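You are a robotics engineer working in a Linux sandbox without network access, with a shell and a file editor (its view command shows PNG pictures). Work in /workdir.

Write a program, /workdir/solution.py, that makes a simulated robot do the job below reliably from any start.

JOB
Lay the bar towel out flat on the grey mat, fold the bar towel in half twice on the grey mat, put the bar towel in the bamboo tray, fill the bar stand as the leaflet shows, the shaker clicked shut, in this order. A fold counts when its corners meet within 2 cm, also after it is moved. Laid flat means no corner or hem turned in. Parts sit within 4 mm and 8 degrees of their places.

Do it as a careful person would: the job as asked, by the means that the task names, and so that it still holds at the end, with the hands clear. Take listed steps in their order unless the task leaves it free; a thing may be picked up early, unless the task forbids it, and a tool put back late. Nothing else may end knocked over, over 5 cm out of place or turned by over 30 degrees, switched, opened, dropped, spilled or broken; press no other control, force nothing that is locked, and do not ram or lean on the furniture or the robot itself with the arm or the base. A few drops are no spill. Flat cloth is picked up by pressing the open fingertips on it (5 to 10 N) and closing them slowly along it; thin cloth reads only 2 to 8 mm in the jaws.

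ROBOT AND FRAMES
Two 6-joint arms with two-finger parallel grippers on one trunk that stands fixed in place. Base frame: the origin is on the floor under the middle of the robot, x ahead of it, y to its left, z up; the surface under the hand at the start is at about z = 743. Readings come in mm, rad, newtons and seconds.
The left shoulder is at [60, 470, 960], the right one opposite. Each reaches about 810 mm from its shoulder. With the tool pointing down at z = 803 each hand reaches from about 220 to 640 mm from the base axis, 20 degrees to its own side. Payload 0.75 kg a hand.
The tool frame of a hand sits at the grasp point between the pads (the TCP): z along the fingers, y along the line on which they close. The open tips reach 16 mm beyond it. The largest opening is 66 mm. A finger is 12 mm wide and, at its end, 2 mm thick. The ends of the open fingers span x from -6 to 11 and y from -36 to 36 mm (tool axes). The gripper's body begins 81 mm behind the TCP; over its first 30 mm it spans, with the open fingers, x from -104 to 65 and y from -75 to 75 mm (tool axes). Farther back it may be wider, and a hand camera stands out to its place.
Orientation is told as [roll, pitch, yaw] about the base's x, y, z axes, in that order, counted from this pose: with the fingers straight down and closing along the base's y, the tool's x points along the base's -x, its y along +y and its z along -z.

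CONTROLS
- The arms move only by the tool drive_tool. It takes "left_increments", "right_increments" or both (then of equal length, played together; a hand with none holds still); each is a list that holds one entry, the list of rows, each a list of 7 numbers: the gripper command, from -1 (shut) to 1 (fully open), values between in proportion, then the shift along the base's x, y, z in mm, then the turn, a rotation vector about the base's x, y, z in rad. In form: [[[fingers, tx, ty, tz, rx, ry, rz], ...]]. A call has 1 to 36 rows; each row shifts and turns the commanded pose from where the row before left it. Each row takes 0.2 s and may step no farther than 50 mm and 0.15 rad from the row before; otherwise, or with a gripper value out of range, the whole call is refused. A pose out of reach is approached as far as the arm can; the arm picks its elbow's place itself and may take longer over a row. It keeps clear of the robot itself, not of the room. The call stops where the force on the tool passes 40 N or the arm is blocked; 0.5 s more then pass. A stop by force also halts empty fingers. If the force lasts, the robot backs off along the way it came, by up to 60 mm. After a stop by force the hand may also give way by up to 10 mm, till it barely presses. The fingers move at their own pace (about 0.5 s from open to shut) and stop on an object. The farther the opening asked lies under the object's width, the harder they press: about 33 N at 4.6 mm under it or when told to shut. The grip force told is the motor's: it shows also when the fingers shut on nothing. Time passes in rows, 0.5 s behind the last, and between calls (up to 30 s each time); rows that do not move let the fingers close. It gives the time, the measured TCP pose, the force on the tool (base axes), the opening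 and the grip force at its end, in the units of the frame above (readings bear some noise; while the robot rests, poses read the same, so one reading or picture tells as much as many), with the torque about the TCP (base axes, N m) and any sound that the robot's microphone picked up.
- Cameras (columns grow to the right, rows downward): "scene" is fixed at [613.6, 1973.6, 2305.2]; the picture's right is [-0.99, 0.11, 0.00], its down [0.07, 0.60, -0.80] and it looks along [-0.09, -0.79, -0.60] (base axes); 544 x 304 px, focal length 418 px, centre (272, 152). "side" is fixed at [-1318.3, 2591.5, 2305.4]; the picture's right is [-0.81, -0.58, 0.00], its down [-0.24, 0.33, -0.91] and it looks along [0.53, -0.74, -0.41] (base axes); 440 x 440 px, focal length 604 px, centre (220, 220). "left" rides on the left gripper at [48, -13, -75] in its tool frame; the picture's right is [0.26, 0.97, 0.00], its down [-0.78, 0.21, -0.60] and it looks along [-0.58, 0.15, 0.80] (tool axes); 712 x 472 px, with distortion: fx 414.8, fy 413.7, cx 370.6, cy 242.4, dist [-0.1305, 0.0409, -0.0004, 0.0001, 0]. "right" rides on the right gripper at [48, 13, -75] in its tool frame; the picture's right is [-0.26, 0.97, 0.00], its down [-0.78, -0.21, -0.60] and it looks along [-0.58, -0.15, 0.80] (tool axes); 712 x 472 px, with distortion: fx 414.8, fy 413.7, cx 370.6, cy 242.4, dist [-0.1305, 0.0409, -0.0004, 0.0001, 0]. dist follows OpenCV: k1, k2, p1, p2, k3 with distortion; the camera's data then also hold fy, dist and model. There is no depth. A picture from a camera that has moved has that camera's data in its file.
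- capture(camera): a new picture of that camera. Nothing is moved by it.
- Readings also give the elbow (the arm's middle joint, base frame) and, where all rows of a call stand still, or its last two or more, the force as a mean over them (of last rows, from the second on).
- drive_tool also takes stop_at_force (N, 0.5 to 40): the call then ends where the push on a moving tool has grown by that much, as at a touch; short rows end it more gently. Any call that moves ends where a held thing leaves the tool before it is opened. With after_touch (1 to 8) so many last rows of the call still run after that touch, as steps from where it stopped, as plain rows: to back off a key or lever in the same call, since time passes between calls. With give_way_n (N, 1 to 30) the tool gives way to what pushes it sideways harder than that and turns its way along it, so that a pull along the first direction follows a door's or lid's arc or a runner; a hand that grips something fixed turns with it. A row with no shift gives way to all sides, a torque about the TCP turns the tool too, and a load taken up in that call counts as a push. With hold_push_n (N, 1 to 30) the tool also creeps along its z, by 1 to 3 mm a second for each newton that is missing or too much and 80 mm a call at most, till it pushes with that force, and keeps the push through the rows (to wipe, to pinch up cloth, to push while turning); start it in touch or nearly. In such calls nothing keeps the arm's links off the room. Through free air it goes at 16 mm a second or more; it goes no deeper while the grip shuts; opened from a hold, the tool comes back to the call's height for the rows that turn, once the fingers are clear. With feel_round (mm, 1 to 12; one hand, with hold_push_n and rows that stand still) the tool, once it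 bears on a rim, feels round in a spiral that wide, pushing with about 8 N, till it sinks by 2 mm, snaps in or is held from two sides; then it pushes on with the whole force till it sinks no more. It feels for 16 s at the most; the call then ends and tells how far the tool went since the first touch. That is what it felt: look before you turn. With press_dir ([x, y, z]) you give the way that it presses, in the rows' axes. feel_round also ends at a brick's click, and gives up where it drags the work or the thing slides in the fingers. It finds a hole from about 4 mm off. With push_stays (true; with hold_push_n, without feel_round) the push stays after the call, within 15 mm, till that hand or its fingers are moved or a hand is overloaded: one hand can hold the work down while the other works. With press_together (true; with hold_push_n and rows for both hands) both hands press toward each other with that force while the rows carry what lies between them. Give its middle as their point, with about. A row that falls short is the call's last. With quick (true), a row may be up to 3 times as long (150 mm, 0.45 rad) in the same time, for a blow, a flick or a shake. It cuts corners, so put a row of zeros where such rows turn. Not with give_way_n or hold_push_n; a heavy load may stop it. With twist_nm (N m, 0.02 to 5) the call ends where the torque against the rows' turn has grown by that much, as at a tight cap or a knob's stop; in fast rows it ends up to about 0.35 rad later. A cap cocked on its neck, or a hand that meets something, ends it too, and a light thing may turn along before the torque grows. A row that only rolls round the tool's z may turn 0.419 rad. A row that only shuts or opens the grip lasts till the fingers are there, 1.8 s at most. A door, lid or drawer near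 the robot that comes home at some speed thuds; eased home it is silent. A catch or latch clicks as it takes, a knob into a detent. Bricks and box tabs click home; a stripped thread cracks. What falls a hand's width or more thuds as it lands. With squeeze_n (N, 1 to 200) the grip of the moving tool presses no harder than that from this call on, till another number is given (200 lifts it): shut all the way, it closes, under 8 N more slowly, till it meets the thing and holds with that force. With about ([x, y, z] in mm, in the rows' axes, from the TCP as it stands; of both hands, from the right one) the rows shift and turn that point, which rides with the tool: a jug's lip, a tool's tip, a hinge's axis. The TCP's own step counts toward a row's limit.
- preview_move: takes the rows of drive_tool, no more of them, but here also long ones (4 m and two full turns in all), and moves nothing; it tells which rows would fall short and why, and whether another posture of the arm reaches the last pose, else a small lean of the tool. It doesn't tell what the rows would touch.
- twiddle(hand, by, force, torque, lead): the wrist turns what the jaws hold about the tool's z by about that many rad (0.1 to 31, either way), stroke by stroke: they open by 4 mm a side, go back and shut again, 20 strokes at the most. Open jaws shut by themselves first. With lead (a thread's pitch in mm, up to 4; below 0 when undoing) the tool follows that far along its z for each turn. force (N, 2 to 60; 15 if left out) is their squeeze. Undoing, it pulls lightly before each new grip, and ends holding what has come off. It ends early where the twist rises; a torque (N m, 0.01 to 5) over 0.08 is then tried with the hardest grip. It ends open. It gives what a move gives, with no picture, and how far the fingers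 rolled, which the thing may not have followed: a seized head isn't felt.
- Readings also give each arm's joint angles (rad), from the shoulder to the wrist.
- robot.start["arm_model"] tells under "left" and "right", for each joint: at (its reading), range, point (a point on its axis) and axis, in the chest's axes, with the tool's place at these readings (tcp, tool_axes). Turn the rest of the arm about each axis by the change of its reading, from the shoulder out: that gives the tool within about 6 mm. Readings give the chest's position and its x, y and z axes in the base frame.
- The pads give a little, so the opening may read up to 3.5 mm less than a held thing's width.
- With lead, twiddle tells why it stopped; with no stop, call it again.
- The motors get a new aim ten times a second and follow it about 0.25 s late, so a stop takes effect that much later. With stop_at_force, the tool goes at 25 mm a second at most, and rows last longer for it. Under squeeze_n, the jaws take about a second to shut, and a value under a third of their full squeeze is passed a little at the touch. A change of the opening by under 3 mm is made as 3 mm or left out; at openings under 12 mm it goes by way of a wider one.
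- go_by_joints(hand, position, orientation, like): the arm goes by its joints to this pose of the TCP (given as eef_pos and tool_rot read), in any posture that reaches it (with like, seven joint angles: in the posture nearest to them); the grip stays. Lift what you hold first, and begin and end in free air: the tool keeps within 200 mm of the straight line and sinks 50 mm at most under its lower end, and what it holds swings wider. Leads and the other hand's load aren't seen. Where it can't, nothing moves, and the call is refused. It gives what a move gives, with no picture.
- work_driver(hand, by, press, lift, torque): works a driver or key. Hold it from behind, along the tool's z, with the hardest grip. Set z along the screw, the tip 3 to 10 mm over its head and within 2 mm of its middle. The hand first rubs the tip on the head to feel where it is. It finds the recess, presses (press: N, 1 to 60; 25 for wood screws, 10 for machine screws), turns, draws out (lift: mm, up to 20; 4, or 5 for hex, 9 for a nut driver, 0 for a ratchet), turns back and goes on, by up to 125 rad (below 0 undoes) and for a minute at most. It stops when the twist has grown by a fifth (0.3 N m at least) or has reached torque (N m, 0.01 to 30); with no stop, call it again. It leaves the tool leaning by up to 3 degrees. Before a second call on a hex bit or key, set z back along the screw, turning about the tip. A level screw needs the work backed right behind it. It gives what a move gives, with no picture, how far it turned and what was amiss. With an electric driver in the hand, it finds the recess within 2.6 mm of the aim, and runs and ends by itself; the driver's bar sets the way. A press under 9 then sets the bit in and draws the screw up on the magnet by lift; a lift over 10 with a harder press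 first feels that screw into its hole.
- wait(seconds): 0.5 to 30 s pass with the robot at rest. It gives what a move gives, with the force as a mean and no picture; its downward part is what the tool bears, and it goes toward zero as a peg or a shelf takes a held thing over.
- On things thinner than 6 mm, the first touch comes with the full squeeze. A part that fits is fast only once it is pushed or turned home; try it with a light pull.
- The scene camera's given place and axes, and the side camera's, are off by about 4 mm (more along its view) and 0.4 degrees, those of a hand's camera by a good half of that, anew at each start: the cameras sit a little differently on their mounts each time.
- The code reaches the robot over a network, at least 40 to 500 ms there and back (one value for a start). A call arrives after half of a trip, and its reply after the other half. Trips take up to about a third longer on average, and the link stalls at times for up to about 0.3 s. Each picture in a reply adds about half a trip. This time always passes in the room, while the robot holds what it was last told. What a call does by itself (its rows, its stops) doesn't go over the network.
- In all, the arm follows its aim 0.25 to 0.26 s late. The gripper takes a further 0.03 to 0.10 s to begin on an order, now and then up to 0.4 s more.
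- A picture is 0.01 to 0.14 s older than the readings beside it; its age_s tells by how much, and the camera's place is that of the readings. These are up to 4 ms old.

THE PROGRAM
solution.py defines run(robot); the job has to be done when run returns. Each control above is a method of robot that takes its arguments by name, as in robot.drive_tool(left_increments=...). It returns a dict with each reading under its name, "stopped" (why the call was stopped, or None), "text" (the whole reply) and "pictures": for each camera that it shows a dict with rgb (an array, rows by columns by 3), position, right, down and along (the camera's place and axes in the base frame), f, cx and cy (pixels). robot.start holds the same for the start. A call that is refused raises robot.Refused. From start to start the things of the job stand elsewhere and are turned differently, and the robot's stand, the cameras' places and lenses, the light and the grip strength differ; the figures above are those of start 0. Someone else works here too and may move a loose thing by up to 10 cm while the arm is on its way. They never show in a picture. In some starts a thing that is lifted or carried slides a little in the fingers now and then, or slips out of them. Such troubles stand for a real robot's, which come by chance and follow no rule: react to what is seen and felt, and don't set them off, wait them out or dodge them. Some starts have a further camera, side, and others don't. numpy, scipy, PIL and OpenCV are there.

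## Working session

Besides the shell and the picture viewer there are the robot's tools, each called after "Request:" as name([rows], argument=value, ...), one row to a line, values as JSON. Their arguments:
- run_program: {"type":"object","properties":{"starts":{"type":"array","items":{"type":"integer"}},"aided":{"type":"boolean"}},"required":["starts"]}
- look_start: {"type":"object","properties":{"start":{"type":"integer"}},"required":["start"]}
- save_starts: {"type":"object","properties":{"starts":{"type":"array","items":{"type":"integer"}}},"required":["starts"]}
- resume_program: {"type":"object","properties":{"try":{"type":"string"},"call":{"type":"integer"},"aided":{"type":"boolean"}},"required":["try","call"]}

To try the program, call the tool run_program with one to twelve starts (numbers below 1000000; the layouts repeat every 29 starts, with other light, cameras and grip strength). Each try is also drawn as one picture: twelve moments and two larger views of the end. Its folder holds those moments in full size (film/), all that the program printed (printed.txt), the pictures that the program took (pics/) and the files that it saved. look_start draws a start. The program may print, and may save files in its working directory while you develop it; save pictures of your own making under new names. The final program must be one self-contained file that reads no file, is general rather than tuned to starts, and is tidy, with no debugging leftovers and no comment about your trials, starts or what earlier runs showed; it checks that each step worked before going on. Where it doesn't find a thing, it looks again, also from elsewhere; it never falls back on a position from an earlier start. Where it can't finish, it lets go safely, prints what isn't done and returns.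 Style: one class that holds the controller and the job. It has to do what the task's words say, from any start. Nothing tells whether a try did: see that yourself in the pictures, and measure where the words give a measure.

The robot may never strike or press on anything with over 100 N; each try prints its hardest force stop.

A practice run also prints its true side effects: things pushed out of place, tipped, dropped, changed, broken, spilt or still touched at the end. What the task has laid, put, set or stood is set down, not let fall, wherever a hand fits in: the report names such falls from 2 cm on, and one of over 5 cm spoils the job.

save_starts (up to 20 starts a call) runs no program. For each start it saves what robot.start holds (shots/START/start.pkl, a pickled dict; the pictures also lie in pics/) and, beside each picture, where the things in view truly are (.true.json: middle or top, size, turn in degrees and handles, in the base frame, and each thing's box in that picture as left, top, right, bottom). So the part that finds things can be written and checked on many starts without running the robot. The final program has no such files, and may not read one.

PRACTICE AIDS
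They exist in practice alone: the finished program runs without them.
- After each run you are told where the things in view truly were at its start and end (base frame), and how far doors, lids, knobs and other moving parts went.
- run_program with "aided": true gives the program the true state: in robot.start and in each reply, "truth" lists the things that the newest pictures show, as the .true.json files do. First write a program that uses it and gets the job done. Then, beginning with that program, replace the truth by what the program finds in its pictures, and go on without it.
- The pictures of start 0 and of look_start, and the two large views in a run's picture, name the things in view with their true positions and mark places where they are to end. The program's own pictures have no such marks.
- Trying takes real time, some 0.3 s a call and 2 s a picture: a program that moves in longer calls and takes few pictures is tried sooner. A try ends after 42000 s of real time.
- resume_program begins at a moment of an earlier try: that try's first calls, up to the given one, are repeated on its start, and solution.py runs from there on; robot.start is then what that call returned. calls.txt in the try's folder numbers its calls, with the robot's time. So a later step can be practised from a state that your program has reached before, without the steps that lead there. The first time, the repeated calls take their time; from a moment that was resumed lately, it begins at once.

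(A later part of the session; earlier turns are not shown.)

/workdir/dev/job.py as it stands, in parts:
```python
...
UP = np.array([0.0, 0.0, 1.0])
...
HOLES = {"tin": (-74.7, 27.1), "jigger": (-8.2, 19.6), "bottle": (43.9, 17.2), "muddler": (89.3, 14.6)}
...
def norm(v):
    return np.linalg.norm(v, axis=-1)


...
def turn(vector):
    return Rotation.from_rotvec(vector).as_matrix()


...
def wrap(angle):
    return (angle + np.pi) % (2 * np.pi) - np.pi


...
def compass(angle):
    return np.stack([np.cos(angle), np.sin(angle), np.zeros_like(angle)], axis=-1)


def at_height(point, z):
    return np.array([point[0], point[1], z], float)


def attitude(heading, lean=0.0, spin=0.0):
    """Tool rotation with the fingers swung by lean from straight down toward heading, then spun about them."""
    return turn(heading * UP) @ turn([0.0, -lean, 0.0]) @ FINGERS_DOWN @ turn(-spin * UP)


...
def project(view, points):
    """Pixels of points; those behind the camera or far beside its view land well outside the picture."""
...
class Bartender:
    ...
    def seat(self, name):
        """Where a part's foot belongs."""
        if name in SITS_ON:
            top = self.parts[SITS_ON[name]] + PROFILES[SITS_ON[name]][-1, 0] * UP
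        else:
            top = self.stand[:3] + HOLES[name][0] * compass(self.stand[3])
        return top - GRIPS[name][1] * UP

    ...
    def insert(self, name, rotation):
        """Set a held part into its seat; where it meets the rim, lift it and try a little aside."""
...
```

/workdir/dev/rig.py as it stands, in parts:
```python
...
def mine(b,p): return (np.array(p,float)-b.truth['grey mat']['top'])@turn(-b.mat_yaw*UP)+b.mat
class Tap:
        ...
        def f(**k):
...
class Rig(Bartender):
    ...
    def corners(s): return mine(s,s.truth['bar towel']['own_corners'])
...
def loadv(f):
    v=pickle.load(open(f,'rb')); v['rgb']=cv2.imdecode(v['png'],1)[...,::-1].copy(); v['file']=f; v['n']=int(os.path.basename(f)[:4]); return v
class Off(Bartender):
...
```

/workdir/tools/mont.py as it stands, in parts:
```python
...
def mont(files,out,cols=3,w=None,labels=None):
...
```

```bash
cd /workdir && cat src/50_bar_vision.py; cat tools/ins.py | head -30; cat dev/bar2.py
```

```text
    # ------------------------------------------------------------------ seeing the bar parts

    def fingers_in(self, view):
        """The pixels of a view that its own hand's fingers hide."""
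        if view["gap"] > FULL_OPENING - 2:
            return self.finger_shadow[view["hand"]]
        shape, mask = hand_shape(view["gap"]), np.zeros(view["rgb"].shape[:2], np.uint8)
        for side in (1, -1):
            finger = shape[(shape[:, 2] > -56) & (side * shape[:, 1] > 0)]
            cv2.fillConvexPoly(mask, cv2.convexHull(project(view, placed(view["tool"], finger)).astype(np.int32)), 1)
        return grow(mask, 4)

    def see_edges(self, view):
        """Add to a view its colour gradients, and how clearly an edge runs through each pixel (as a double angle)."""
        if "slopes" not in view:
            image = cv2.GaussianBlur(np.log(view["rgb"].astype(np.float32) + 25), (0, 0), 1.0)
            dx, dy = view["slopes"] = [cv2.Sobel(image, -1, *order) / 8 for order in ((1, 0), (0, 1))]
            tensor = np.dstack([(dx * dx - dy * dy).sum(2), 2 * (dx * dy).sum(2), (dx * dx + dy * dy).sum(2)])
            tensor = cv2.GaussianBlur(tensor, (0, 0), 0.8)
            gold = np.clip((-0.22 - magenta(view["rgb"])) / 0.12, 0, 1)
            dark = np.clip((0.55 - view["rgb"].max(2) / np.percentile(view["rgb"].max(2), 65)) / 0.15, 0, 1)
            clear = ~self.fingers_in(view)
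            view["cues"] = (np.dstack([tensor[..., :2] / (tensor[..., 2:] + 0.0025), gold, dark, clear])
                            * clear[..., None]).astype(np.float32)
        return view

    @staticmethod
    def traced(view, points, tangents):
        """Pixels and normals of edge points."""
        pixels = project(view, points)
        return pixels, unit(project(view, points + 0.2 * tangents) - pixels)[:, ::-1] * [-1, 1]

    def likeness(self, views, name, profile, feet):
        """How well the views agree that a round shape stands at each place of a small patch."""
        middle = feet.mean(0)
        total, weight = 0.0, 0.7
        for view in views:
            if in_picture(view, project(view, middle + profile[-1, 0] / 2 * UP), -20):
                points, tangents = silhouette(profile, view["eye"] - middle)
                angles = 2 * bearing(self.traced(view, points + middle, tangents)[1].T)
                core = np.linspace(0, profile[-1, 0] * UP, 8)
                pixels = project(view, feet[:, None] + np.r_[core, points]).astype(np.float32)
                inner, cues = np.split(cv2.remap(self.see_edges(view)["cues"], pixels, None, cv2.INTER_LINEAR), [8], 1)
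                gold, dark = inner[..., 2].mean(1), inner[..., 3].mean(1)
                tone = {"bottle": dark - gold, "muddler": 0.5 - gold, "hole": 0.5 - gold}.get(name, gold)
                seen = cues[..., 4].mean(1)
                total += (cues[..., 0] * np.cos(angles) + cues[..., 1] * np.sin(angles)).mean(1) + 0.25 * tone * seen
                weight += seen
        return np.broadcast_to(total / weight, len(feet))

    def likeness_map(self, views, name, profile, grid):
        """The likeness over a large grid of places, patch by patch."""
        tiles = [np.split(band, band.shape[1] // 20, axis=1) for band in np.split(grid, len(grid) // 20)]
        return np.block([[self.likeness(views, name, profile, tile.reshape(-1, 3)).reshape(20, 20) for tile in band]
                         for band in tiles])

    def in_sight(self, eye, points, ignore):
        """Whether points are hidden neither by the stand's top nor by a part."""
        crossing = eye + (points - eye) * (self.stand[2] - eye[2]) / (points[:, 2:] - eye[2])
        aside = (np.abs((crossing - self.stand[:3]) @ turn(self.stand[3] * UP))[:, :2] > STAND_HALF).any(1)
        seen = aside | (points[:, 2] > self.stand[2] - 6)
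        for name, foot in self.parts.items():
            if name not in ignore:
                seen &= ~hidden_by(PROFILES[name], eye - foot, points - foot)
        return seen

    def fit_edges(self, views, model, values, freedom, ignore=(), enough=20):
        """Adjust the values of a model, which tells its edge points for a view, till they lie on the views' edges.

        Tells the values and the share of points that met an edge.
        """
        first = values = np.array(values, float)
        for reach in (7.0, 3.0, 1.5):
            found = []
            for view in views:
                points, tangents, place = model(view, values)
                spots = place(values, points)
                pixels, normals = self.traced(view, spots, place(values, points + tangents) - spots)
                keep = in_picture(view, pixels) & (sample(self.see_edges(view)["cues"][..., 4], pixels) > 0.9)
                keep &= self.in_sight(view["eye"], spots, ignore)
                if keep.sum() < 8:
                    continue
                pixels, normals, scale = pixels[keep], normals[keep], view["f"] / norm(spots[keep] - view["eye"])
                steps = np.linspace(-1, 1, 61)
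                probes = (pixels[:, None] + (reach * scale + 1)[:, None, None] * steps[:, None] * normals[:, None])
                dx, dy = (cv2.remap(slope, probes.astype(np.float32), None, cv2.INTER_CUBIC)
                          for slope in view["slopes"])
                nx, ny = normals.T[..., None, None]
                strength = (norm(dx * nx + dy * ny) - norm(dy * nx - dx * ny)) * (1 - 0.4 * steps ** 2)
                hits = probes[np.arange(len(probes)), strength.argmax(1)]
                clarity = np.clip(strength.max(1) / 0.05, 0, 1)
                found.append((view, points[keep], hits, normals, clarity, 0.5 + 0.4 * scale))
            if not found:
                return first, 0.0

            def misses(values):
                return np.concatenate([((project(view, place(values, points)) - hits) * normals).sum(1) / blur
                                       for view, points, hits, normals, _, blur in found])

            trust = np.concatenate([entry[4] for entry in found])
            values = least_squares(lambda v: np.r_[trust * soften(misses(v), reach / 2), (v - first) / freedom],
                                   values).x
        return values, (trust * (np.abs(misses(values)) < 1.3)).sum() / max(len(trust), enough)

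    def fit_part(self, views, name, foot, rise=0.05):
        """The exact place of an upright part that stands near foot, and how well it fits there."""
        def model(view, foot):
            return *silhouette(PROFILES[name], view["eye"] - foot), np.add

        return self.fit_edges(views, model, foot, [20, 20, rise], [name])

    def side_view(self, place):
        """A picture of a place from the right hand, shifted so that it agrees with the left one about the stand."""
        station = self.mat + [40, -20, 190]
        self.swing({"right": self.aloft("right", station, attitude(bearing(place - station), 0.45))})
        view = self.look("right")
        stand, quality = self.fit_stand([view], self.stand)
        shift = place - stand[:3] - turn((stand - self.stand)[3] * UP) @ (place - self.stand[:3])
        self.say('side', shift, quality)  #DBG
        return dict(view, eye=view["eye"] + shift) if quality > GOOD_FIT else view

    def fit_held(self, name, views):
        """See how a part has shifted and tipped in the fingers, and note its pose in the tool frame."""
        grip = GRIPS[name][0] * UP
        tool, pivots = self.pose("left"), np.array([[0, 1, 0], np.cross([0, 1, 0], self.held[1][:, 2])])

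        def pose(values):
            rotation = turn(values[3:] @ pivots) @ self.held[1]
            return placed(self.held, grip) + values[:3] - rotation @ grip, rotation

        def model(view, values):
            foot, rotation = pose(values)
            eye = ((view["eye"] - tool[0]) @ tool[1] - foot) @ rotation
            return *silhouette(PROFILES[name], eye), lambda values, points: placed(tool, placed(pose(values), points))

        near, far = (self.fit_edges(views, model, np.zeros(5), freedom, [name])
                     for freedom in np.outer([1, 4], [1, 0.4, 0.7, 0.015, 0.006]))
        self.held = pose(far[0] if far[1] > near[1] + 0.06 else near[0])
        self.say('held', near[0] * [1, 1, 1, 57, 57], near[1], far[0] * [1, 1, 1, 57, 57], far[1], self.off(name, placed(tool, placed(self.held, PROFILES[name][-1, 0] / 2 * UP)) - PROFILES[name][-1, 0] / 2 * UP), 57 * (tool[1] @ self.held[1])[:2, 2], self.tr(name).get('tilt'))  #DBG

    def fit_stand(self, views, stand):
        """The exact x, y, z and yaw of the stand's top, and how well it fits there."""
        pieces = [(ring(0, radius)[0] + [along, 0, 0], ring(0, radius)[1]) for along, radius in HOLES.values()]
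        corners = np.array([[1, 1, 0], [1, -1, 0], [-1, -1, 0], [-1, 1, 0]]) * [*STAND_HALF, 0]
        pieces += [(np.linspace(a, b, 14)[1:-1], np.tile(unit(b - a), (12, 1)))
                   for a, b in zip(corners, np.roll(corners, 1, 0))]

        def place(values, points):
            return points @ turn(-values[3] * UP) + values[:3]

        return self.fit_edges(views, lambda *_: (*map(np.concatenate, zip(*pieces)), place), stand, [20, 20, 1, 0.2],
                              enough=80)

    def search_stand(self, views, grid):
        """Find the stand by its holes and by the parts that are in them."""
        height = STAND_Z - TABLE_Z
        maps = [self.likeness_map(views, name, PROFILES[name], grid + (height - GRIPS[name][1]) * UP)
                if name in self.seated else self.likeness_map(views, "hole", np.array([[height, radius]]), grid)
                for name, (_, radius) in HOLES.items()]
        yaws = np.radians(np.arange(0, 360, 2))
        votes = np.array([sum(ndimage.shift(likeness, -along / 3 * compass(yaw)[:2], order=1)
                              for likeness, (along, _) in zip(maps, HOLES.values())) for yaw in yaws])
        best = np.unravel_index(votes.argmax(), votes.shape)
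        self.stand = np.r_[grid[best[1:]][:2], STAND_Z, yaws[best[0]]]
        for name in self.seated:
            self.parts[name] = self.seat(name)

    def search_bar(self, views):
        """Find the stand and the loose parts anywhere beside the mat. Tells the names of what was not found."""
        x, y = np.mgrid[150:810:3, 60:720:3]
        grid = np.dstack([x, y + self.mat[1], np.full(x.shape, TABLE_Z)])
        self.search_stand(views, grid)
        free = (np.abs((grid - self.stand[:3]) @ turn(self.stand[3] * UP))[..., :2] > STAND_HALF + 5).any(2)
        loose = [name for name in GRIPS if name not in self.seated]
        maps = {name: self.likeness_map(views, name, PROFILES[name], grid) for name in loose}
        while maps:
            name = max(maps, key=lambda name: (maps[name] * free).max())
            self.parts[name] = grid[np.unravel_index((maps.pop(name) * free).argmax(), free.shape)]
            free &= norm(grid - self.parts[name]) > PROFILES[name][:, 1].max() + 12
        quality = {}
        self.stand, quality["stand"] = self.fit_stand(views, self.stand)
        for name in loose:
            fits = [self.fit_part(views, name, self.parts[name])]
            if name == loose[0] and fits[0][1] < GOOD_FIT + 0.15:
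                fits.append(self.fit_part(views, name, self.seat(name), 3))
            self.parts[name], quality[name] = max(fits, key=lambda fit: fit[1])
        self.say('bar', {n: round(100 * q) for n, q in quality.items()})  #DBG
        return [name for name in quality if quality[name] < GOOD_FIT]

    def survey_bar(self):
        """Look at the bar things from several sides, and from more if need be. Tells the names of what is missing."""
        views = []
        self.swing({"right": self.resting_pose("right")})
        for stations in (((380, 360, 0.9), (380, 430, -0.6), (540, 380, 0.0), (450, 330, -1.3)),
                         ((560, 540, 0.4), (300, 560, 1.4), (290, 300, -1.8), (540, 200, -0.5))):
            views += [self.look_at("left", np.array([x, self.mat[1] + y, STAND_Z]), heading, 440)
                      for x, y, heading in stations]
            missing = self.search_bar(views)
            if not missing:
                break
        return missing

    def see_label(self, views):
        """The heading of the bottle's label, a patch that is bluer than the glass below it."""
        out = compass(np.radians(np.arange(360)))
        total, weight = np.zeros((2, 360)), 0.02
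        for view in views:
            foot = self.fit_part([view], "bottle", self.parts["bottle"])[0]
            points = foot + 15.5 * out + np.r_[8:23:2, 30:45:2][:, None, None] * UP
            pixels = project(view, points)
            blue = sample(np.log((view["rgb"][..., 2] + 10.0) / (view["rgb"][..., 0] + 10.0)), pixels)
            seen = np.maximum((unit((view["eye"] - foot) * [1, 1, 0]) * out).sum(1) - 0.4, 0)
            seen *= sample(view["cues"][..., 4], pixels).min(0) * self.in_sight(view["eye"], points[8], ["bottle"])
            contrast = blue[8:].mean(0) - blue[:8].mean(0)
            total += seen * np.array([contrast, ndimage.gaussian_filter1d(contrast, 4, order=1, mode="wrap")])
            weight += seen
        contrast, slope = total / weight
        sides = np.roll(slope, LABEL_DEGREES // 2) - np.roll(slope, -(LABEL_DEGREES // 2))
        return np.radians((ndimage.uniform_filter1d(contrast, LABEL_DEGREES, mode="wrap") + 3 * sides).argmax())
# ins.py GLOB.. : tries per insertion, grips, troubles
import sys,re,glob
for d in sorted(sum((glob.glob('/workdir/runs/'+g) for g in sys.argv[1:]),[])):
    o=[];on=False
    for l in open(d+'/out.txt'):
        m=re.match(r'\[(\d+)\] +(.*)',l.rstrip())
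        if not m:
            if 'Error' in l or 'Trouble' in l: o.append(l.strip())
            continue
        t=m[2]; w=t.split()
        if t.startswith('plan'): o.append('|'+w[1][:3]); on=True
        elif not on: continue
        elif t.startswith('grip') and abs(float(w[1])-float(w[2]))>3: o.append('g%d'%float(w[1]))
        elif t.startswith('height'): o.append('%d'%float(w[2]))
        elif t.startswith('press'): o.append('p')
        elif t.startswith('Trouble'): o.append('!'+' '.join(t.split(' None')[0].replace('the ','').split()[1:5])+'!')
        elif 'DONE' in t: o.append(t[:14]+' n'+m[1])
    print(d[14:].replace('start',''),' '.join(o).replace(' p','p'))
import sys; sys.path.insert(0,'/workdir/dev')
from ex import *
def main(b):
    b.calibrate(); b.mark('cal'); b.fill_stand()
    b.say('DONE',(b.tr('bottle')['yaw']-b.tr('stand')['yaw']+180)%360-180)
run=go(main)
```

```bash
cd /workdir && python3 tools/ins.py '081_*' '090_*' '092_*' '097_*' '121_*'; cat tools/pp.py; python3 - <<'EOF'
import sys; sys.path.insert(0,'/workdir/dev')
from rig import *
v=loadv('/workdir/runs/121_start232/v/0311_left.pkl')
for k,t in v['truth'].items():
    if 'jig' in k or 'stand' in k: print(t)
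EOF
```

```text
081_58 |tin 1 |dom 2pp |cap 1p |jig 2 |bot 1 |mud 1 BAR DONE n529
081_59 |tin 2 |dom 3pp |cap 3p |jig g30 0 |bot 1 |mud 23 1 BAR DONE n470
081_61 |tin 0 |dom 3p |cap 2 |jig 0 |bot 1 |mud 0 BAR DONE n412
081_62 |tin 1 |dom 1p |cap 3p |jig 0 |bot 0 |mud 0 BAR DONE n648
081_67 |tin 1 |dom g34 !fingers missed dome! |dom 2p |cap 2p |jig 0 |bot 0 |mud 1 BAR DONE n743
081_68 |tin 2 |dom 3p |cap 2p |jig -1 |bot 1 |mud 1 BAR DONE n824
081_70 |tin g45 !fingers missed tin! |tin 1 |dom 3pp |cap 2p |jig 0 |bot 1 |mud 2 BAR DONE n787
081_71 |tin 1 |dom 2p |cap 3p |jig 0 |bot 0 |mud 1 BAR DONE n592
081_72 |tin 1 |dom 3p |cap 2p |jig 1 |bot 0 |mud 1 BAR DONE n407
081_73 |tin 1 |dom 3p |cap 14 15 15 2p |jig 1 |bot 1 |mud 2 BAR DONE n572
090_100 |tin 2 |dom g34 !fingers missed dome! |dom 3p |cap 16 7 10 10 10 11 !cap did not go! |cap 15 15 16 7 15 15 !cap did not go! |cap 15 14 15 5pp |jig 0 |bot !bottle slipped or was! |bot 0 |mud 1 BAR DONE n798
090_101 |tin 1 |dom 3p |cap 15 2p |jig 1 |bot 1 |mud 3 BAR DONE n422
090_102 |tin 8 3 |dom 4p |cap 16 16 16 3p |jig 0 |bot 2 |mud 2 BAR DONE n827
090_103 |tin 0 |dom g34 !fingers missed dome! |dom g35 !fingers missed dome! |dom g35 !fingers missed dome! |dom 1p |cap 14 3p |jig 0 |bot 0 |mud 0 BAR DONE n631
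090_104 |tin 1 |dom 2pp |cap 2p |jig 1 |bot 1 |mud 1 BAR DONE n415
090_87 |tin 1 |dom 3p |cap 2p |jig 24 24 23 24 25 25 !jigger did not go! |jig -2 |bot 0 |mud 1 BAR DONE n609
090_88 |tin 2 |dom 3pp |cap 4p |jig 1 |bot 1 |mud 1 BAR DONE n419
090_90 |tin 0 |dom 2p |cap g23 !fingers missed cap! |cap 2p |jig g30 0 |bot 0 |mud 0 BAR DONE n616
090_91 |tin !tin slipped or was! |tin 0 |dom 0p |cap 2p |jig 0 |bot 1 |mud 1 BAR DONE n442
090_96 |tin g45 !fingers missed tin! |tin 1 |dom 1p |cap 1p |jig -1 |bot 22 1 |mud 0 BAR DONE n447
090_97 |tin 1 |dom 1 |cap 1p |jig 0 |bot 2 |mud 2 BAR DONE n412
090_99 |tin g45 !fingers missed tin! |tin 1 |dom 2p |cap 2p |jig 0 |bot 1 |mud 1 BAR DONE n479
092_105 |tin 1 |dom 2p |cap 1p |jig 21 0 |bot 1 |mud 0 BAR DONE n438
092_106 |tin 0 |dom 1pp |cap 0pp |jig g30 0 |bot 0 |mud 0 BAR DONE n419
092_116 |tin 13 2 |dom 2p |cap 0 |jig 0 |bot 1 |mud 1 BAR DONE n439
092_117 |tin 2 |dom 4p |cap 1p |jig 1 |bot !bottle slipped or was! |bot !bottle slipped or was! |bot 1 |mud 1 BAR DONE n494
092_118 |tin 0 |dom 2pp |cap 1p |jig -1 |bot 0 |mud -2 BAR DONE n621
092_119 |tin 0 |dom 1p |cap 1p |jig 0 |bot 0 |mud 0 BAR DONE n461
092_120 |tin 0 |dom !left hand was stopped! |dom 2p |cap 2 |jig 0 |bot !bottle slipped or was! |bot 1 |mud 0 BAR DONE n489
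092_121 |tin 2 |dom 3pp |cap 1p |jig 0 |bot 0 |mud 0 BAR DONE n453
092_122 |tin 1 |dom 8 9 9 9 10 3p |cap g23 !fingers missed cap! |cap 1p |jig 0 |bot 1 |mud 1 BAR DONE n570
092_123 |tin 1 |dom 2p |cap 1p |jig 22 1 |bot 1 |mud 2 BAR DONE n434
092_124 |tin 1 |dom g14 !fingers missed dome! |dom 2p |cap 1p |jig 21 22 22 21 22 21 !jigger did not go! |jig 21 1 |bot 21 22 1 |mud 1 BAR DONE n880
092_125 |tin 15 2 |dom 2p |cap 1p |jig 0 |bot 1 |mud 0 BAR DONE n453
097_126 |tin 2 |dom 4p |cap 0p |jig -3 |bot 1 |mud 1 BAR DONE n428
097_127 |tin 1 |dom 2p |cap 1pp |jig 21 1 |bot 0 |mud 1 BAR DONE n440
097_128 |tin 1 |dom 2p |cap 1p |jig 0 |bot 0 |mud 2 BAR DONE n502
097_129 |tin 1 |dom 3p |cap 1p |jig 22 22 22 22 22 23 !jigger did not go! |jig 0 |bot 0 |mud 1 BAR DONE n734
097_130 |tin 2 |dom 4p |cap 1pp |jig 1 |bot 22 1 |mud 0 BAR DONE n610
097_131 |tin 0 |dom 1p |cap 1p |jig 0 |bot 1 !muddler cannot be found! !muddler cannot be found! |mud !muddler is not where! |mud !muddler is not where! !muddler cannot be found! |mud !muddler is not where! |mud !muddler is not where! |mud !muddler is not where! |mud !muddler is not where! |mud !muddler is not where! |mud !muddler is not where! !muddler cannot be found! raise Trouble(f"the {' and the '.join(missing)} cannot be found") job.Trouble: the muddler cannot be found
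097_132 |tin 1 |dom 2p |cap 1p |jig g30 0 |bot 0 |mud 1 BAR DONE n437
097_133 |tin !tin slipped or was! |tin 2 |dom 3p |cap 1p |jig 2 |bot 2 |mud 2 BAR DONE n454
097_134 |tin 1 |dom 3pp |cap 1p |jig 0 |bot 1 |mud 0 BAR DONE n642
097_135 |tin 2 |dom g13 !fingers missed dome! |dom 2pp |cap 0p |jig 1 |bot 0 |mud 0 BAR DONE n1216
097_145 |tin 1 |dom 3pp |cap 1p |jig 3 |bot 1 |mud 1 BAR DONE n421
097_146 |tin 2 |dom 2p |cap 1p |jig -1 |bot 1 |mud 1 BAR DONE n425
121_215 |tin 1 |dom 2p |cap 0p |jig 0 |bot 0 |mud 1 BAR DONE n482
121_216 |tin 2 |dom 3p |cap 0p |jig 22 21 22 0 |bot 1 |mud 0 BAR DONE n476
121_217 |tin 2 |dom 3p |cap 1p |jig 25 4 |bot 1 |mud 2 BAR DONE n451
121_218 |tin 1 |dom 1p |cap 1p |jig 0 |bot 1 |mud 1 BAR DONE n483
121_219 |tin 0 |dom 1p |cap 1p |jig 0 |bot 0 |mud 0 BAR DONE n415
121_220 |tin 2 |dom 2p |cap 1pp |jig 0 |bot 1 |mud 2 BAR DONE n421
121_221 |tin 5 |dom g14 !fingers missed dome! |dom 1pp |cap 1p |jig 0 |bot 2 |mud 1 BAR DONE n455
121_222 |tin 1 |dom 1p |cap 0p |jig 20 22 22 0 |bot 0 |mud 0 BAR DONE n450
121_232 |tin 2 |dom 3p |cap 0 |jig 23 25 25 25 25 25 !jigger did not go! |jig 22 22 25 3 |bot 0 |mud 1 BAR DONE n548
121_233 |tin 2 |dom 3p |cap 1p |jig 0 |bot 1 |mud 1 BAR DONE n422
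121_234 |tin 2 |dom 3p |cap 1p |jig 0 |bot 0 |mud 0 BAR DONE n428
121_235 |tin 0 |dom g14 !fingers missed dome! |dom 1pp |cap 2pp |jig 0 |bot 0 |mud 0 BAR DONE n458
# pp.py cols width run_startS:n[,n..] ...
import sys; sys.path[:0]=['/workdir/dev','/workdir/tools']
from rig import *; from mont import mont
ims=[];L=[]
for a in sys.argv[3:]:
    r,ns=a.split(':'); r=r.replace('_','_start')
    for n in ns.split(','):
        for f in glob.glob(f'/workdir/runs/{r}/v/{int(n):04d}*'):
            ims.append(loadv(f)['rgb'][::-1,::-1,::-1].copy()); L.append(f.split('start')[1][:-4])
mont(ims,'/workdir/view/a.jpg',int(sys.argv[1]),int(sys.argv[2]),L)
{'name': 'bamboo bar stand', 'centre': [597.0, 416.0, 755.0], 'size': [220.0, 80.0, 30.0], 'yaw': 65.0, 'tilt': 0, 'foot_top_z': [740.0, 770.0]}
{'name': 'gold jigger', 'centre': [598.0, 408.0, 839.0], 'size': [36.0, 34.0, 74.0], 'yaw': -127.0, 'tilt': 1, 'foot_top_z': [802.0, 877.0]}
```

```bash
cd /workdir && cat > tools/jig.py <<'EOF'
# jig.py NAME GLOB.. : true offset of a part from its hole at each try (stand axes)
import sys; sys.path[:0]=['/workdir/dev']
from rig import *
name=sys.argv[1]
arr=lambda s:[np.array([float(x) for x in a.split()]) for a in re.findall(r'\[([-\d. e+]+)\]',s)[1:]]
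R=[]
for d in sorted(sum((glob.glob('/workdir/runs/'+g) for g in sys.argv[2:]),[])):
    L=open(d+'/out.txt').read().split('\n'); b=None
    for l in L:
        if 'MARK held' in l:
            b=None
            if 'held'+name in l:
                n=int(l[1:l.index(']')]); b=Off(glob.glob(d+f'/state_{n}_held*')[0]); k=0
                t=b.tr('stand'); yaw=np.radians(t['yaw'])+b.mat_yaw; yaw+=np.pi*(abs(wrap(yaw-b.stand[3]))>2)
                hole=mine(b,t['centre'])+HOLES[name][0]*compass(yaw); es=(b.seat(name)-hole); S=turn(yaw*UP)
        if '] plan '+name in l: plan=np.radians(arr(l)[0])
        if b is None: continue
        if '] held [' in l: a=arr(l); off=a[2]; tilt=a[3]; low=[]; tt=l.split()[-1]
        if '] side' in l: side=arr(l)[0]
        if '   lower' in l: low.append(arr(l)[0])
        if '] height' in l:
            h=float(l.split()[3]); low=np.array(low); g=low[np.argmin(abs(low[:,2]-(23.5 if h<10 else h+1)))]
            rot=attitude(plan[2],plan[0]); aside=at_height(rot[:,:2]@((0,0),(0,0),(-2.5,0),(2.5,0),(0,2.5),(0,-2.5))[k],0); k+=1
            e=es-off+aside+g; f=lambda v:'%5.1f%5.1f'%tuple((v@S)[:2])
            print('%-7s'%d[14:].replace('start',''),k,'h%3d'%h,'seat',f(es),'held',f(-off),'aside',f(aside),'gate',f(g),'=',f(e),'|%.1f'%norm(e[:2]),'tilt',tilt,tt,'head %4d lean %2d'%(np.degrees(wrap(plan[2]-yaw)),np.degrees(plan[0])))
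            R.append([h<10,*(e@S)[:2],*(es@S)[:2],*(-off@S)[:2]])
R=np.array(R); print(R[R[:,0]>0].mean(0),R[R[:,0]>0].std(0),R[R[:,0]<1].mean(0),R[R[:,0]<1].std(0))
EOF
python3 tools/jig.py jigger '090_*' '092_*' '097_*' '121_*'
```

```text
090_100 1 h  0 seat   0.4  0.3 held   0.9 -1.1 aside   0.0  0.0 gate  -0.2 -0.3 =   1.1 -1.1 |1.6 tilt [ 0.1 -0.4] 0 head -179 lean  0Traceback (most recent call last):
  File "/workdir/tools/jig.py", line 20, in <module>
    if '   lower' in l: low.append(arr(l)[0])
                        ^^^^^^^^^^
AttributeError: 'numpy.ndarray' object has no attribute 'append'
```

```bash
cd /workdir && sed -i 's/low.append(arr(l)\[0\])/low=list(low)+[arr(l)[0]]/' tools/jig.py && python3 tools/jig.py jigger '090_*' '092_*' '097_*' '121_*' | sed 's/  */ /g'
```

```text
090_100 1 h 0 seat 0.4 0.3 held 0.9 -1.1 aside 0.0 0.0 gate -0.2 -0.3 = 1.1 -1.1 |1.6 tilt [ 0.1 -0.4] 0 head -179 lean 0
090_101 1 h 1 seat -0.6 -0.9 held -0.6 0.7 aside 0.0 0.0 gate -0.1 -0.1 = -1.3 -0.3 |1.4 tilt [ 0.5 -0.9] 1 head -178 lean 0
090_102 1 h 0 seat 1.6 0.8 held -0.8 -1.7 aside 0.0 0.0 gate -0.3 -0.2 = 0.5 -1.1 |1.2 tilt [-0.1 0.2] 1 head 175 lean 0
090_103 1 h 0 seat 0.3 1.4 held -0.7 -0.4 aside 0.0 0.0 gate 0.6 0.1 = 0.2 1.1 |1.1 tilt [0.6 0.6] 1 head 174 lean 0
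090_104 1 h 1 seat -0.6 1.7 held 0.2 -0.7 aside 0.0 0.0 gate -0.2 -0.3 = -0.7 0.7 |1.0 tilt [0.1 0.4] 0 head 171 lean 0
090_87 1 h 24 seat -1.2 -0.1 held -0.2 0.0 aside 0.0 0.0 gate 1.9 -0.8 = 0.5 -0.9 |1.0 tilt [0.1 0.6] 1 head -174 lean 0
090_87 2 h 24 seat -1.2 -0.1 held 0.5 0.3 aside 0.0 0.0 gate -0.3 0.9 = -1.0 1.1 |1.5 tilt [ 1.1 -0. ] 1 head -174 lean 0
090_87 3 h 23 seat -1.2 -0.1 held 0.9 0.4 aside -2.5 -0.2 gate 0.3 -0.5 = -2.6 -0.5 |2.6 tilt [2.1 1.1] 3 head -174 lean 0
090_87 4 h 24 seat -1.2 -0.1 held 0.9 0.5 aside 2.5 0.2 gate 0.4 -0.6 = 2.5 0.0 |2.5 tilt [1.5 1.5] 2 head -174 lean 0
090_87 5 h 25 seat -1.2 -0.1 held 0.5 0.2 aside 0.2 -2.5 gate -0.2 0.4 = -0.7 -2.0 |2.2 tilt [1.4 0.6] 1 head -174 lean 0
090_87 6 h 25 seat -1.2 -0.1 held 0.2 0.5 aside -0.2 2.5 gate 0.3 -0.5 = -1.0 2.4 |2.6 tilt [0.9 1. ] 1 head -174 lean 0
090_87 1 h -2 seat -0.9 -0.3 held 0.9 -0.2 aside 0.0 0.0 gate -0.0 -0.7 = -0.0 -1.2 |1.2 tilt [-0.1 -0.1] 0 head -174 lean 0
090_88 1 h 1 seat 1.1 -1.2 held -1.1 0.7 aside 0.0 0.0 gate -1.5 0.4 = -1.5 -0.1 |1.5 tilt [ 0.7 -2. ] 2 head -166 lean 11
090_90 1 h 0 seat 0.6 -1.7 held -0.8 1.2 aside 0.0 0.0 gate -0.1 0.8 = -0.3 0.3 |0.5 tilt [-0.4 1. ] 2 head -155 lean 17
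090_91 1 h 0 seat 0.5 0.7 held -0.9 -1.1 aside 0.0 0.0 gate -0.1 0.1 = -0.5 -0.3 |0.5 tilt [0.1 1. ] 0 head 179 lean 0
090_96 1 h -1 seat -0.2 -0.3 held 0.7 -0.8 aside 0.0 0.0 gate -1.0 0.2 = -0.5 -0.8 |1.0 tilt [0.8 0.2] 1 head 141 lean 22
090_97 1 h 0 seat 0.0 3.2 held -0.7 -3.4 aside 0.0 0.0 gate 0.2 0.7 = -0.5 0.5 |0.7 tilt [0.4 0.4] 0 head -179 lean 0
090_99 1 h 0 seat -0.9 0.8 held 0.4 -0.0 aside 0.0 0.0 gate -0.0 -0.1 = -0.5 0.6 |0.8 tilt [ 2.5 -1.1] 2 head 176 lean 0
092_105 1 h 21 seat 0.5 1.7 held -0.5 -0.9 aside 0.0 0.0 gate 0.1 0.9 = 0.0 1.6 |1.6 tilt [-0.2 1.1] 1 head 176 lean 0
092_105 2 h 0 seat 0.5 1.7 held -0.3 -0.9 aside 0.0 0.0 gate -0.4 -1.0 = -0.3 -0.2 |0.4 tilt [-0.8 -0.4] 2 head 176 lean 0
092_106 1 h 0 seat -2.1 -0.8 held 1.5 -1.0 aside 0.0 0.0 gate 0.7 0.7 = 0.1 -1.1 |1.1 tilt [0.1 0.8] 2 head -176 lean 0
092_116 1 h 0 seat -0.7 -0.4 held -0.1 0.6 aside 0.0 0.0 gate -0.5 1.8 = -1.3 2.1 |2.5 tilt [0.6 0.1] 1 head -174 lean 0
092_117 1 h 1 seat 2.2 -1.3 held -0.5 1.4 aside 0.0 0.0 gate 0.0 -0.3 = 1.7 -0.2 |1.7 tilt [ 0.1 -0.1] 1 head -166 lean 5
092_118 1 h -1 seat -0.1 -1.1 held -0.0 0.5 aside 0.0 0.0 gate -0.6 -1.2 = -0.7 -1.7 |1.9 tilt [0. 0.1] 0 head 173 lean 0
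092_119 1 h 0 seat 1.1 -1.6 held -1.2 0.6 aside 0.0 0.0 gate 0.4 -0.4 = 0.4 -1.3 |1.4 tilt [-0.2 0.6] 1 head -155 lean 11
092_120 1 h 0 seat 0.9 -0.7 held -0.9 0.3 aside 0.0 0.0 gate 0.2 -0.8 = 0.2 -1.2 |1.3 tilt [ 1.6 -0. ] 2 head 179 lean 0
092_121 1 h 0 seat -1.2 -1.0 held 1.4 0.2 aside 0.0 0.0 gate -0.1 0.7 = 0.2 -0.1 |0.2 tilt [-0.4 -0.1] 1 head -179 lean 11
092_122 1 h 0 seat 2.3 0.9 held -1.8 -0.8 aside 0.0 0.0 gate 0.5 0.2 = 1.1 0.3 |1.1 tilt [-0.3 0.2] 1 head -179 lean 0
092_123 1 h 22 seat 0.3 -0.7 held -0.1 -0.4 aside 0.0 0.0 gate -0.2 -0.5 = 0.0 -1.6 |1.6 tilt [ 0.1 -1.4] 2 head -178 lean 0
092_123 2 h 1 seat 0.3 -0.7 held -0.1 -0.8 aside 0.0 0.0 gate -0.4 0.1 = -0.2 -1.3 |1.4 tilt [ 1.9 -2.7] 4 head -178 lean 0
092_124 1 h 21 seat 1.0 -1.4 held 1.0 0.3 aside 0.0 0.0 gate 1.1 -1.0 = 3.0 -2.1 |3.6 tilt [-2.7 5. ] 2 head -91 lean 5
092_124 2 h 22 seat 1.0 -1.4 held -0.7 1.7 aside 0.0 0.0 gate 0.3 0.3 = 0.6 0.7 |0.9 tilt [-1.1 2.7] 1 head -91 lean 5
092_124 3 h 22 seat 1.0 -1.4 held 0.3 1.1 aside -0.1 -2.5 gate 0.1 -0.4 = 1.3 -3.2 |3.5 tilt [-0.9 0.9] 2 head -91 lean 5
092_124 4 h 21 seat 1.0 -1.4 held 0.7 0.4 aside 0.1 2.5 gate 0.1 -2.1 = 1.9 -0.6 |2.0 tilt [-0.2 1.4] 2 head -91 lean 5
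092_124 5 h 22 seat 1.0 -1.4 held 0.6 0.9 aside 2.5 -0.1 gate -0.1 0.6 = 3.9 0.1 |3.9 tilt [-1. -1.] 4 head -91 lean 5
092_124 6 h 21 seat 1.0 -1.4 held 1.2 1.2 aside -2.5 0.1 gate 0.2 -0.8 = -0.1 -0.9 |0.9 tilt [-0.5 -1.2] 5 head -91 lean 5
092_124 1 h 21 seat -0.7 0.9 held 2.0 -2.1 aside 0.0 0.0 gate 2.4 0.2 = 3.8 -1.1 |3.9 tilt [-0.1 -0.2] 1 head -171 lean 0
092_124 2 h 1 seat -0.7 0.9 held 1.5 -1.5 aside 0.0 0.0 gate 0.4 -0.4 = 1.2 -1.1 |1.6 tilt [ 0.4 -0.1] 1 head -171 lean 0
092_125 1 h 0 seat -0.9 -0.0 held 0.2 0.2 aside 0.0 0.0 gate -0.1 -0.3 = -0.9 -0.2 |0.9 tilt [ 0.3 -0.6] 1 head 141 lean 22
097_126 1 h -3 seat 0.5 2.9 held -0.8 -2.7 aside 0.0 0.0 gate 0.4 -0.5 = 0.1 -0.3 |0.3 tilt [-0.1 -0.4] 1 head -179 lean 0
097_127 1 h 21 seat 0.7 0.1 held -0.3 0.3 aside 0.0 0.0 gate 0.5 0.2 = 0.8 0.6 |1.0 tilt [0.5 0.5] 2 head 179 lean 0
097_127 2 h 1 seat 0.7 0.1 held -0.3 0.5 aside 0.0 0.0 gate 0.6 0.4 = 0.9 1.0 |1.4 tilt [ 3.5 -0.4] 4 head 179 lean 0
097_128 1 h 0 seat 1.5 0.6 held -0.9 0.9 aside 0.0 0.0 gate 1.1 0.3 = 1.7 1.8 |2.5 tilt [0.8 0.2] 1 head 176 lean 0
097_129 1 h 22 seat -0.3 -1.4 held 0.2 0.6 aside 0.0 0.0 gate -1.1 0.5 = -1.2 -0.3 |1.2 tilt [ 0.4 -0.1] 0 head -179 lean 0
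097_129 2 h 22 seat -0.3 -1.4 held -0.3 1.1 aside 0.0 0.0 gate -0.5 -0.4 = -1.0 -0.7 |1.3 tilt [ 0.5 -0.3] 0 head -179 lean 0
097_129 3 h 22 seat -0.3 -1.4 held 0.4 0.5 aside -2.5 -0.0 gate 0.2 -0.7 = -2.2 -1.6 |2.7 tilt [1. 0.9] 2 head -179 lean 0
097_129 4 h 22 seat -0.3 -1.4 held 0.2 0.8 aside 2.5 0.0 gate 0.1 0.2 = 2.5 -0.4 |2.6 tilt [1.2 0.3] 2 head -179 lean 0
097_129 5 h 22 seat -0.3 -1.4 held -0.2 0.7 aside 0.0 -2.5 gate 0.1 -0.7 = -0.4 -3.9 |3.9 tilt [ 2.6 -1.3] 3 head -179 lean 0
097_129 6 h 23 seat -0.3 -1.4 held -0.1 0.9 aside -0.0 2.5 gate 0.2 -0.0 = -0.2 2.0 |2.0 tilt [ 2.8 -2.2] 4 head -179 lean 0
097_129 1 h 0 seat 0.0 -1.2 held 0.3 0.7 aside 0.0 0.0 gate -0.1 0.4 = 0.2 -0.0 |0.2 tilt [0. 0.1] 0 head -179 lean 0
097_130 1 h 1 seat -0.4 -1.1 held -0.4 1.7 aside 0.0 0.0 gate -0.4 -0.3 = -1.2 0.3 |1.3 tilt [0.7 0.5] 1 head -179 lean 0
097_131 1 h 0 seat 0.9 1.6 held -0.3 -1.1 aside 0.0 0.0 gate 0.1 -0.8 = 0.7 -0.3 |0.8 tilt [-0.2 0.4] 1 head 175 lean 0
097_132 1 h 0 seat 1.0 -0.4 held -0.0 -0.1 aside 0.0 0.0 gate -0.4 -0.1 = 0.6 -0.6 |0.9 tilt [-0.1 -0. ] 1 head 174 lean 0
097_133 1 h 2 seat 0.8 0.4 held -1.2 -0.2 aside 0.0 0.0 gate -0.0 -0.4 = -0.5 -0.2 |0.5 tilt [0.5 0.1] 1 head -178 lean 0
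097_134 1 h 0 seat 0.1 0.6 held -0.3 0.5 aside 0.0 0.0 gate -0.4 -0.5 = -0.5 0.6 |0.8 tilt [0.3 0.7] 0 head 176 lean 0
097_135 1 h 1 seat -1.1 -0.4 held 0.7 -1.0 aside 0.0 0.0 gate 1.6 1.3 = 1.2 -0.1 |1.2 tilt [-0.1 0.4] 1 head -176 lean 0
097_145 1 h 3 seat -0.8 -0.4 held -1.0 -0.7 aside 0.0 0.0 gate -0.4 0.7 = -2.2 -0.5 |2.2 tilt [0.4 1.3] 1 head -174 lean 0
097_146 1 h -1 seat 1.4 -1.1 held -0.1 0.3 aside 0.0 0.0 gate 0.4 0.2 = 1.7 -0.6 |1.8 tilt [0.1 0.2] 1 head -166 lean 5
121_215 1 h 0 seat 0.4 0.7 held -0.7 0.0 aside 0.0 0.0 gate 0.3 0.2 = 0.0 0.9 |0.9 tilt [ 0.3 -0.5] 1 head 176 lean 0
121_216 1 h 22 seat -2.2 -1.5 held 1.4 0.9 aside 0.0 0.0 gate -0.6 -0.6 = -1.4 -1.2 |1.8 tilt [0.1 0.7] 1 head -179 lean 0
121_216 2 h 21 seat -2.2 -1.5 held 1.5 1.3 aside 0.0 0.0 gate -0.2 -0.3 = -0.9 -0.5 |1.0 tilt [0.6 0.7] 1 head -179 lean 0
121_216 3 h 22 seat -2.2 -1.5 held 1.0 1.5 aside -2.5 -0.0 gate 0.3 0.3 = -3.5 0.3 |3.5 tilt [0.3 0.6] 1 head -179 lean 0
121_216 4 h 0 seat -2.2 -1.5 held 1.4 1.2 aside 2.5 0.0 gate 0.1 -0.7 = 1.7 -1.0 |1.9 tilt [0.7 0.6] 1 head -179 lean 0
121_217 1 h 25 seat -0.1 -2.0 held -1.2 0.9 aside 0.0 0.0 gate -0.4 0.7 = -1.7 -0.4 |1.8 tilt [-0.4 0.8] 1 head -178 lean 0
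121_217 2 h 4 seat -0.1 -2.0 held -1.1 1.0 aside 0.0 0.0 gate 0.0 -0.6 = -1.2 -1.6 |2.0 tilt [0.9 2.9] 3 head -178 lean 0
121_218 1 h 0 seat 0.8 2.5 held -0.6 -2.1 aside 0.0 0.0 gate -0.0 -0.2 = 0.2 0.2 |0.3 tilt [ 0.2 -0.4] 1 head 176 lean 0
121_219 1 h 0 seat 0.1 1.0 held 0.1 -0.7 aside 0.0 0.0 gate -0.0 0.6 = 0.2 0.9 |0.9 tilt [ 0.4 -0.1] 1 head 174 lean 0
121_220 1 h 0 seat 0.7 0.3 held -0.7 0.4 aside 0.0 0.0 gate 0.4 -0.1 = 0.4 0.6 |0.7 tilt [0.4 0. ] 1 head -178 lean 0
121_221 1 h 0 seat 0.5 2.3 held 0.0 -1.5 aside 0.0 0.0 gate 0.0 -0.1 = 0.6 0.7 |0.9 tilt [-0.1 -0.8] 2 head 176 lean 0
121_222 1 h 20 seat -2.3 -1.5 held 1.3 0.2 aside 0.0 0.0 gate -1.6 -2.0 = -2.5 -3.3 |4.2 tilt [-0.5 0.7] 1 head -176 lean 0
121_222 2 h 22 seat -2.3 -1.5 held 1.8 0.5 aside 0.0 0.0 gate 0.1 -0.9 = -0.3 -1.8 |1.9 tilt [-0.2 0.7] 1 head -176 lean 0
121_222 3 h 22 seat -2.3 -1.5 held 0.9 -0.1 aside -2.5 -0.1 gate -0.0 -0.1 = -3.9 -1.9 |4.3 tilt [-0.7 1.2] 2 head -176 lean 0
121_222 4 h 0 seat -2.3 -1.5 held 1.8 0.3 aside 2.5 0.1 gate 0.4 -0.3 = 2.4 -1.4 |2.8 tilt [-1. 1.6] 2 head -176 lean 0
121_232 1 h 23 seat -1.3 -1.5 held 0.3 0.4 aside 0.0 0.0 gate 0.6 -1.3 = -0.5 -2.4 |2.5 tilt [0.1 1.3] 1 head -174 lean 0
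121_232 2 h 25 seat -1.3 -1.5 held -0.1 0.4 aside 0.0 0.0 gate 0.8 -0.1 = -0.6 -1.2 |1.3 tilt [1.2 1.2] 1 head -174 lean 0
121_232 3 h 25 seat -1.3 -1.5 held -0.2 1.0 aside -2.5 -0.2 gate -0.2 0.0 = -4.2 -0.7 |4.2 tilt [0.7 1.3] 1 head -174 lean 0
121_232 4 h 25 seat -1.3 -1.5 held 0.6 1.3 aside 2.5 0.2 gate 0.1 -0.2 = 1.9 -0.2 |1.9 tilt [0.8 1.8] 2 head -174 lean 0
121_232 5 h 25 seat -1.3 -1.5 held 0.2 0.5 aside 0.2 -2.5 gate 0.6 -0.5 = -0.3 -4.0 |4.0 tilt [1.1 0.9] 1 head -174 lean 0
121_232 6 h 25 seat -1.3 -1.5 held 0.5 1.1 aside -0.2 2.5 gate 0.6 0.1 = -0.4 2.2 |2.2 tilt [1.2 1.3] 1 head -174 lean 0
121_232 1 h 22 seat -1.8 -0.2 held 0.8 0.9 aside 0.0 0.0 gate 1.0 1.1 = -0.0 1.9 |1.9 tilt [-0.7 0.6] 1 head -174 lean 0
121_232 2 h 22 seat -1.8 -0.2 held 0.5 0.3 aside 0.0 0.0 gate -0.3 0.6 = -1.6 0.8 |1.8 tilt [ 4.1 -1.3] 5 head -174 lean 0
121_232 3 h 25 seat -1.8 -0.2 held -0.2 0.8 aside -2.5 -0.2 gate -0.5 2.3 = -5.1 2.7 |5.7 tilt [ 3.9 -0.5] 4 head -174 lean 0
121_232 4 h 3 seat -1.8 -0.2 held 0.7 0.3 aside 2.5 0.2 gate 0.2 -0.1 = 1.6 0.2 |1.6 tilt [3. 0.5] 3 head -174 lean 0
121_233 1 h 0 seat 1.0 -0.8 held -0.5 1.0 aside 0.0 0.0 gate -0.4 -0.1 = 0.1 0.1 |0.1 tilt [0.6 0.3] 1 head -166 lean 5
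121_234 1 h 0 seat 0.4 0.2 held -0.2 0.4 aside 0.0 0.0 gate -0.3 -1.3 = -0.1 -0.8 |0.8 tilt [-0.4 -0.2] 1 head -176 lean 0
121_235 1 h 0 seat -0.7 -1.7 held 0.3 0.3 aside 0.0 0.0 gate -0.4 0.3 = -0.9 -1.1 |1.4 tilt [-0.1 0.2] 1 head -155 lean 17
[ 1. 0.1 -0.2 0.1 0. -0.1 -0.2] [0. 1. 0.9 1.1 1.3 0.8 1.1] [ 0. -0.4 -0.6 -0.8 -0.9 0.4 0.6] [0. 2. 1.7 1.1 0.8 0.7 0.7]
```

```bash
cd /workdir && python3 tools/layers.py '089_*' '090_*' '092_*' '097_*' '098_*' '099_*' '100_*' '101_*' '119_*' '120_*' '121_*' '123_*' 2>&1 | python3 -c "
import sys,re,numpy as np
R=[]
for l in sys.stdin:
    m=re.search(r'd *(\d+) (\[.*?\]) *\|.*d *(\d+)/ *(\d+) (\[.*\])',l)
    if m: R.append((l[:7],int(m[1]),eval(m[2]),int(m[3]),eval(m[5]),l.split('|')[2][7:31]))
print(len(R))
print('TRAY'); 
for r in sorted(R,key=lambda r:-np.linalg.norm(r[4] or 99))[:24]: print(r[0],r[3],r[4],round(np.linalg.norm(r[4]),1),r[5])
print('missed',[(r[0],r[3],r[4],r[5]) for r in sorted(R,key=lambda r:-np.linalg.norm(r[4] or 99))[24:] if r[3]>17])
print('MAT',[(r[0],r[1],r[2]) for r in sorted(R,key=lambda r:-r[1])[:20]])
"

```

```text
92
TRAY
97_135  19 [-6, 14] 15.2  -1,  1  -2,  7   6,-11 
97_146  20 [-7, 13] 14.8  -1, -2  -4,  6   8,-11 
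97_135  17 [-3, 14] 14.3   0,  8   2, 12   6, -5 
19_208  24 [-9, 11] 14.2   1,  4   5,  6  19,-11 
89_76   19 [14, 2] 14.1  -1,  3   1,  8  -1,-11 
23_246  25 [-7, 12] 13.9   0, -1   1,  3  17,-17 
97_127  18 [-6, 12] 13.4   0, -1   1,  6   7,-11 
89_75   12 [13, 2] 13.2  -1, -1   2,  4   4, -8 
98_152  19 [-5, 12] 13.0   0,  2  -3,  8   1,-11 
90_96   36 [11, 6] 12.5  20, -1  32,-13  34,-13 
92_106  18 [-4, 11] 11.7  -2, -1  -3,  9   4, -8 
23_262  21 [-6, 10] 11.7  -1, -2  -7, -2  12,-13 
90_100  12 [11, 3] 11.4   0,  1   3,  3   6, -9 
89_93   9 [6, -9] 10.8  -2, -1  -9, -2  -5, -3 
90_104  12 [10, 3] 10.4   0,  0  -7,  7  -4, -5 
89_92   10 [10, 0] 10.0   1,  0   2,  4   3, -6 
90_97   10 [10, 0] 10.0   0,  0  -3,  4  -2, -6 
90_87   33 [9, -4] 9.8   0,  0 -26,-22   0,-11 
97_126  13 [-2, 9] 9.2  -2, -2  -1,  4   1, -9 
01_174  14 [6, 7] 9.2   0, -1  10, -1  -1,-12 
89_98   9 [9, 1] 9.1   3,  4   5,  1   3, -5 
89_94   9 [9, 0] 9.0   0, -2   3,  1   4, -8 
90_103  9 [4, -8] 8.9  -1, -1   1, -3   6, -7 
97_133  13 [-4, 8] 8.9   1,  2   8,  4  10, -8 
missed [('23_264 ', 22, [-2, 8], ' -3,  9  -2, 15  -8, -7 '), ('97_129 ', 25, [-7, 4], ' 15, 17  20, 14  22,  1 '), ('01_182 ', 22, [-2, 7], ' -2, -2   2,  4  -3,-18 '), ('98_148 ', 22, [-4, 6], ' -7,  0   6, -3  11,-13 '), ('90_101 ', 22, [-1, -6], '  1, 11   1, 16   7, -6 '), ('19_211 ', 42, [-2, 4], '-33, -3   9, -3   6, -7 '), ('92_124 ', 28, [-4, 0], ' -1,  2  -4, 12 -12,-15 '), ('90_99  ', 18, [2, -3], ' 11, -2  15, -1  18, -5 '), ('97_128 ', 27, [-3, 2], '-14,-18   6,  2   5, -2 ')]
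MAT [('19_211 ', 43, [-3, 4]), ('90_87  ', 35, [25, -11]), ('90_96  ', 31, [12, 4]), ('97_128 ', 30, [-1, 2]), ('97_129 ', 29, [-9, -6]), ('23_264 ', 25, [-4, 14]), ('90_101 ', 24, [2, -1]), ('89_74  ', 23, [19, 2]), ('23_262 ', 22, [-7, 6]), ('92_106 ', 21, [-2, 8]), ('97_145 ', 21, [-4, 8]), ('98_148 ', 21, [-4, 10]), ('89_89  ', 20, [7, 0]), ('90_99  ', 20, [5, -5]), ('23_244 ', 20, [-1, 8]), ('23_265 ', 20, [-3, 6]), ('23_251 ', 19, [1, 6]), ('92_120 ', 18, [0, 8]), ('01_180 ', 17, [-2, 4]), ('21_220 ', 17, [-2, 7])]
```

```bash
cd /workdir && for r in 119_208 123_246 123_262 098_148 101_182 123_264; do f=$(ls runs/${r/_/_start}/v | tail -2 | cut -c1-4 | tr '\n' ','); echo -n "$r:${f%,} "; done > /tmp/args; cat /tmp/args; python3 - <<'EOF'
import sys; sys.path[:0]=['/workdir/dev','/workdir/tools']
from rig import *; from mont import mont
ims=[];L=[]
for a in open('/tmp/args').read().split():
    r,ns=a.split(':'); r=r.replace('_','_start')
    b=Off('/workdir/runs/'+r)
    for n in ns.split(','):
        for f in glob.glob(f'/workdir/runs/{r}/v/{int(n):04d}*'):
            v=loadv(f); b.truth=v['truth']; c=b.corners(); p=project(v,c); m=p.mean(0)
            im=cv2.getRectSubPix(v['rgb'][...,::-1].copy(),(130,100),tuple(map(float,m))); im=cv2.resize(im,None,fx=3,fy=3,interpolation=cv2.INTER_CUBIC)
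            for q in p: cv2.circle(im,tuple(((q-m+[65,50])*3).astype(int).tolist()),2,(0,255,0),-1)
            ims.append(im); L.append(f.split('start')[1][:-4])
mont(ims,'/workdir/view/a.jpg',4,390,L)
EOF
```

```text
119_208:0294,0296 123_246:0310,0312 123_262:0432,0434 098_148:0327,0329 101_182:0357,0359 123_264:0305,0307 
```

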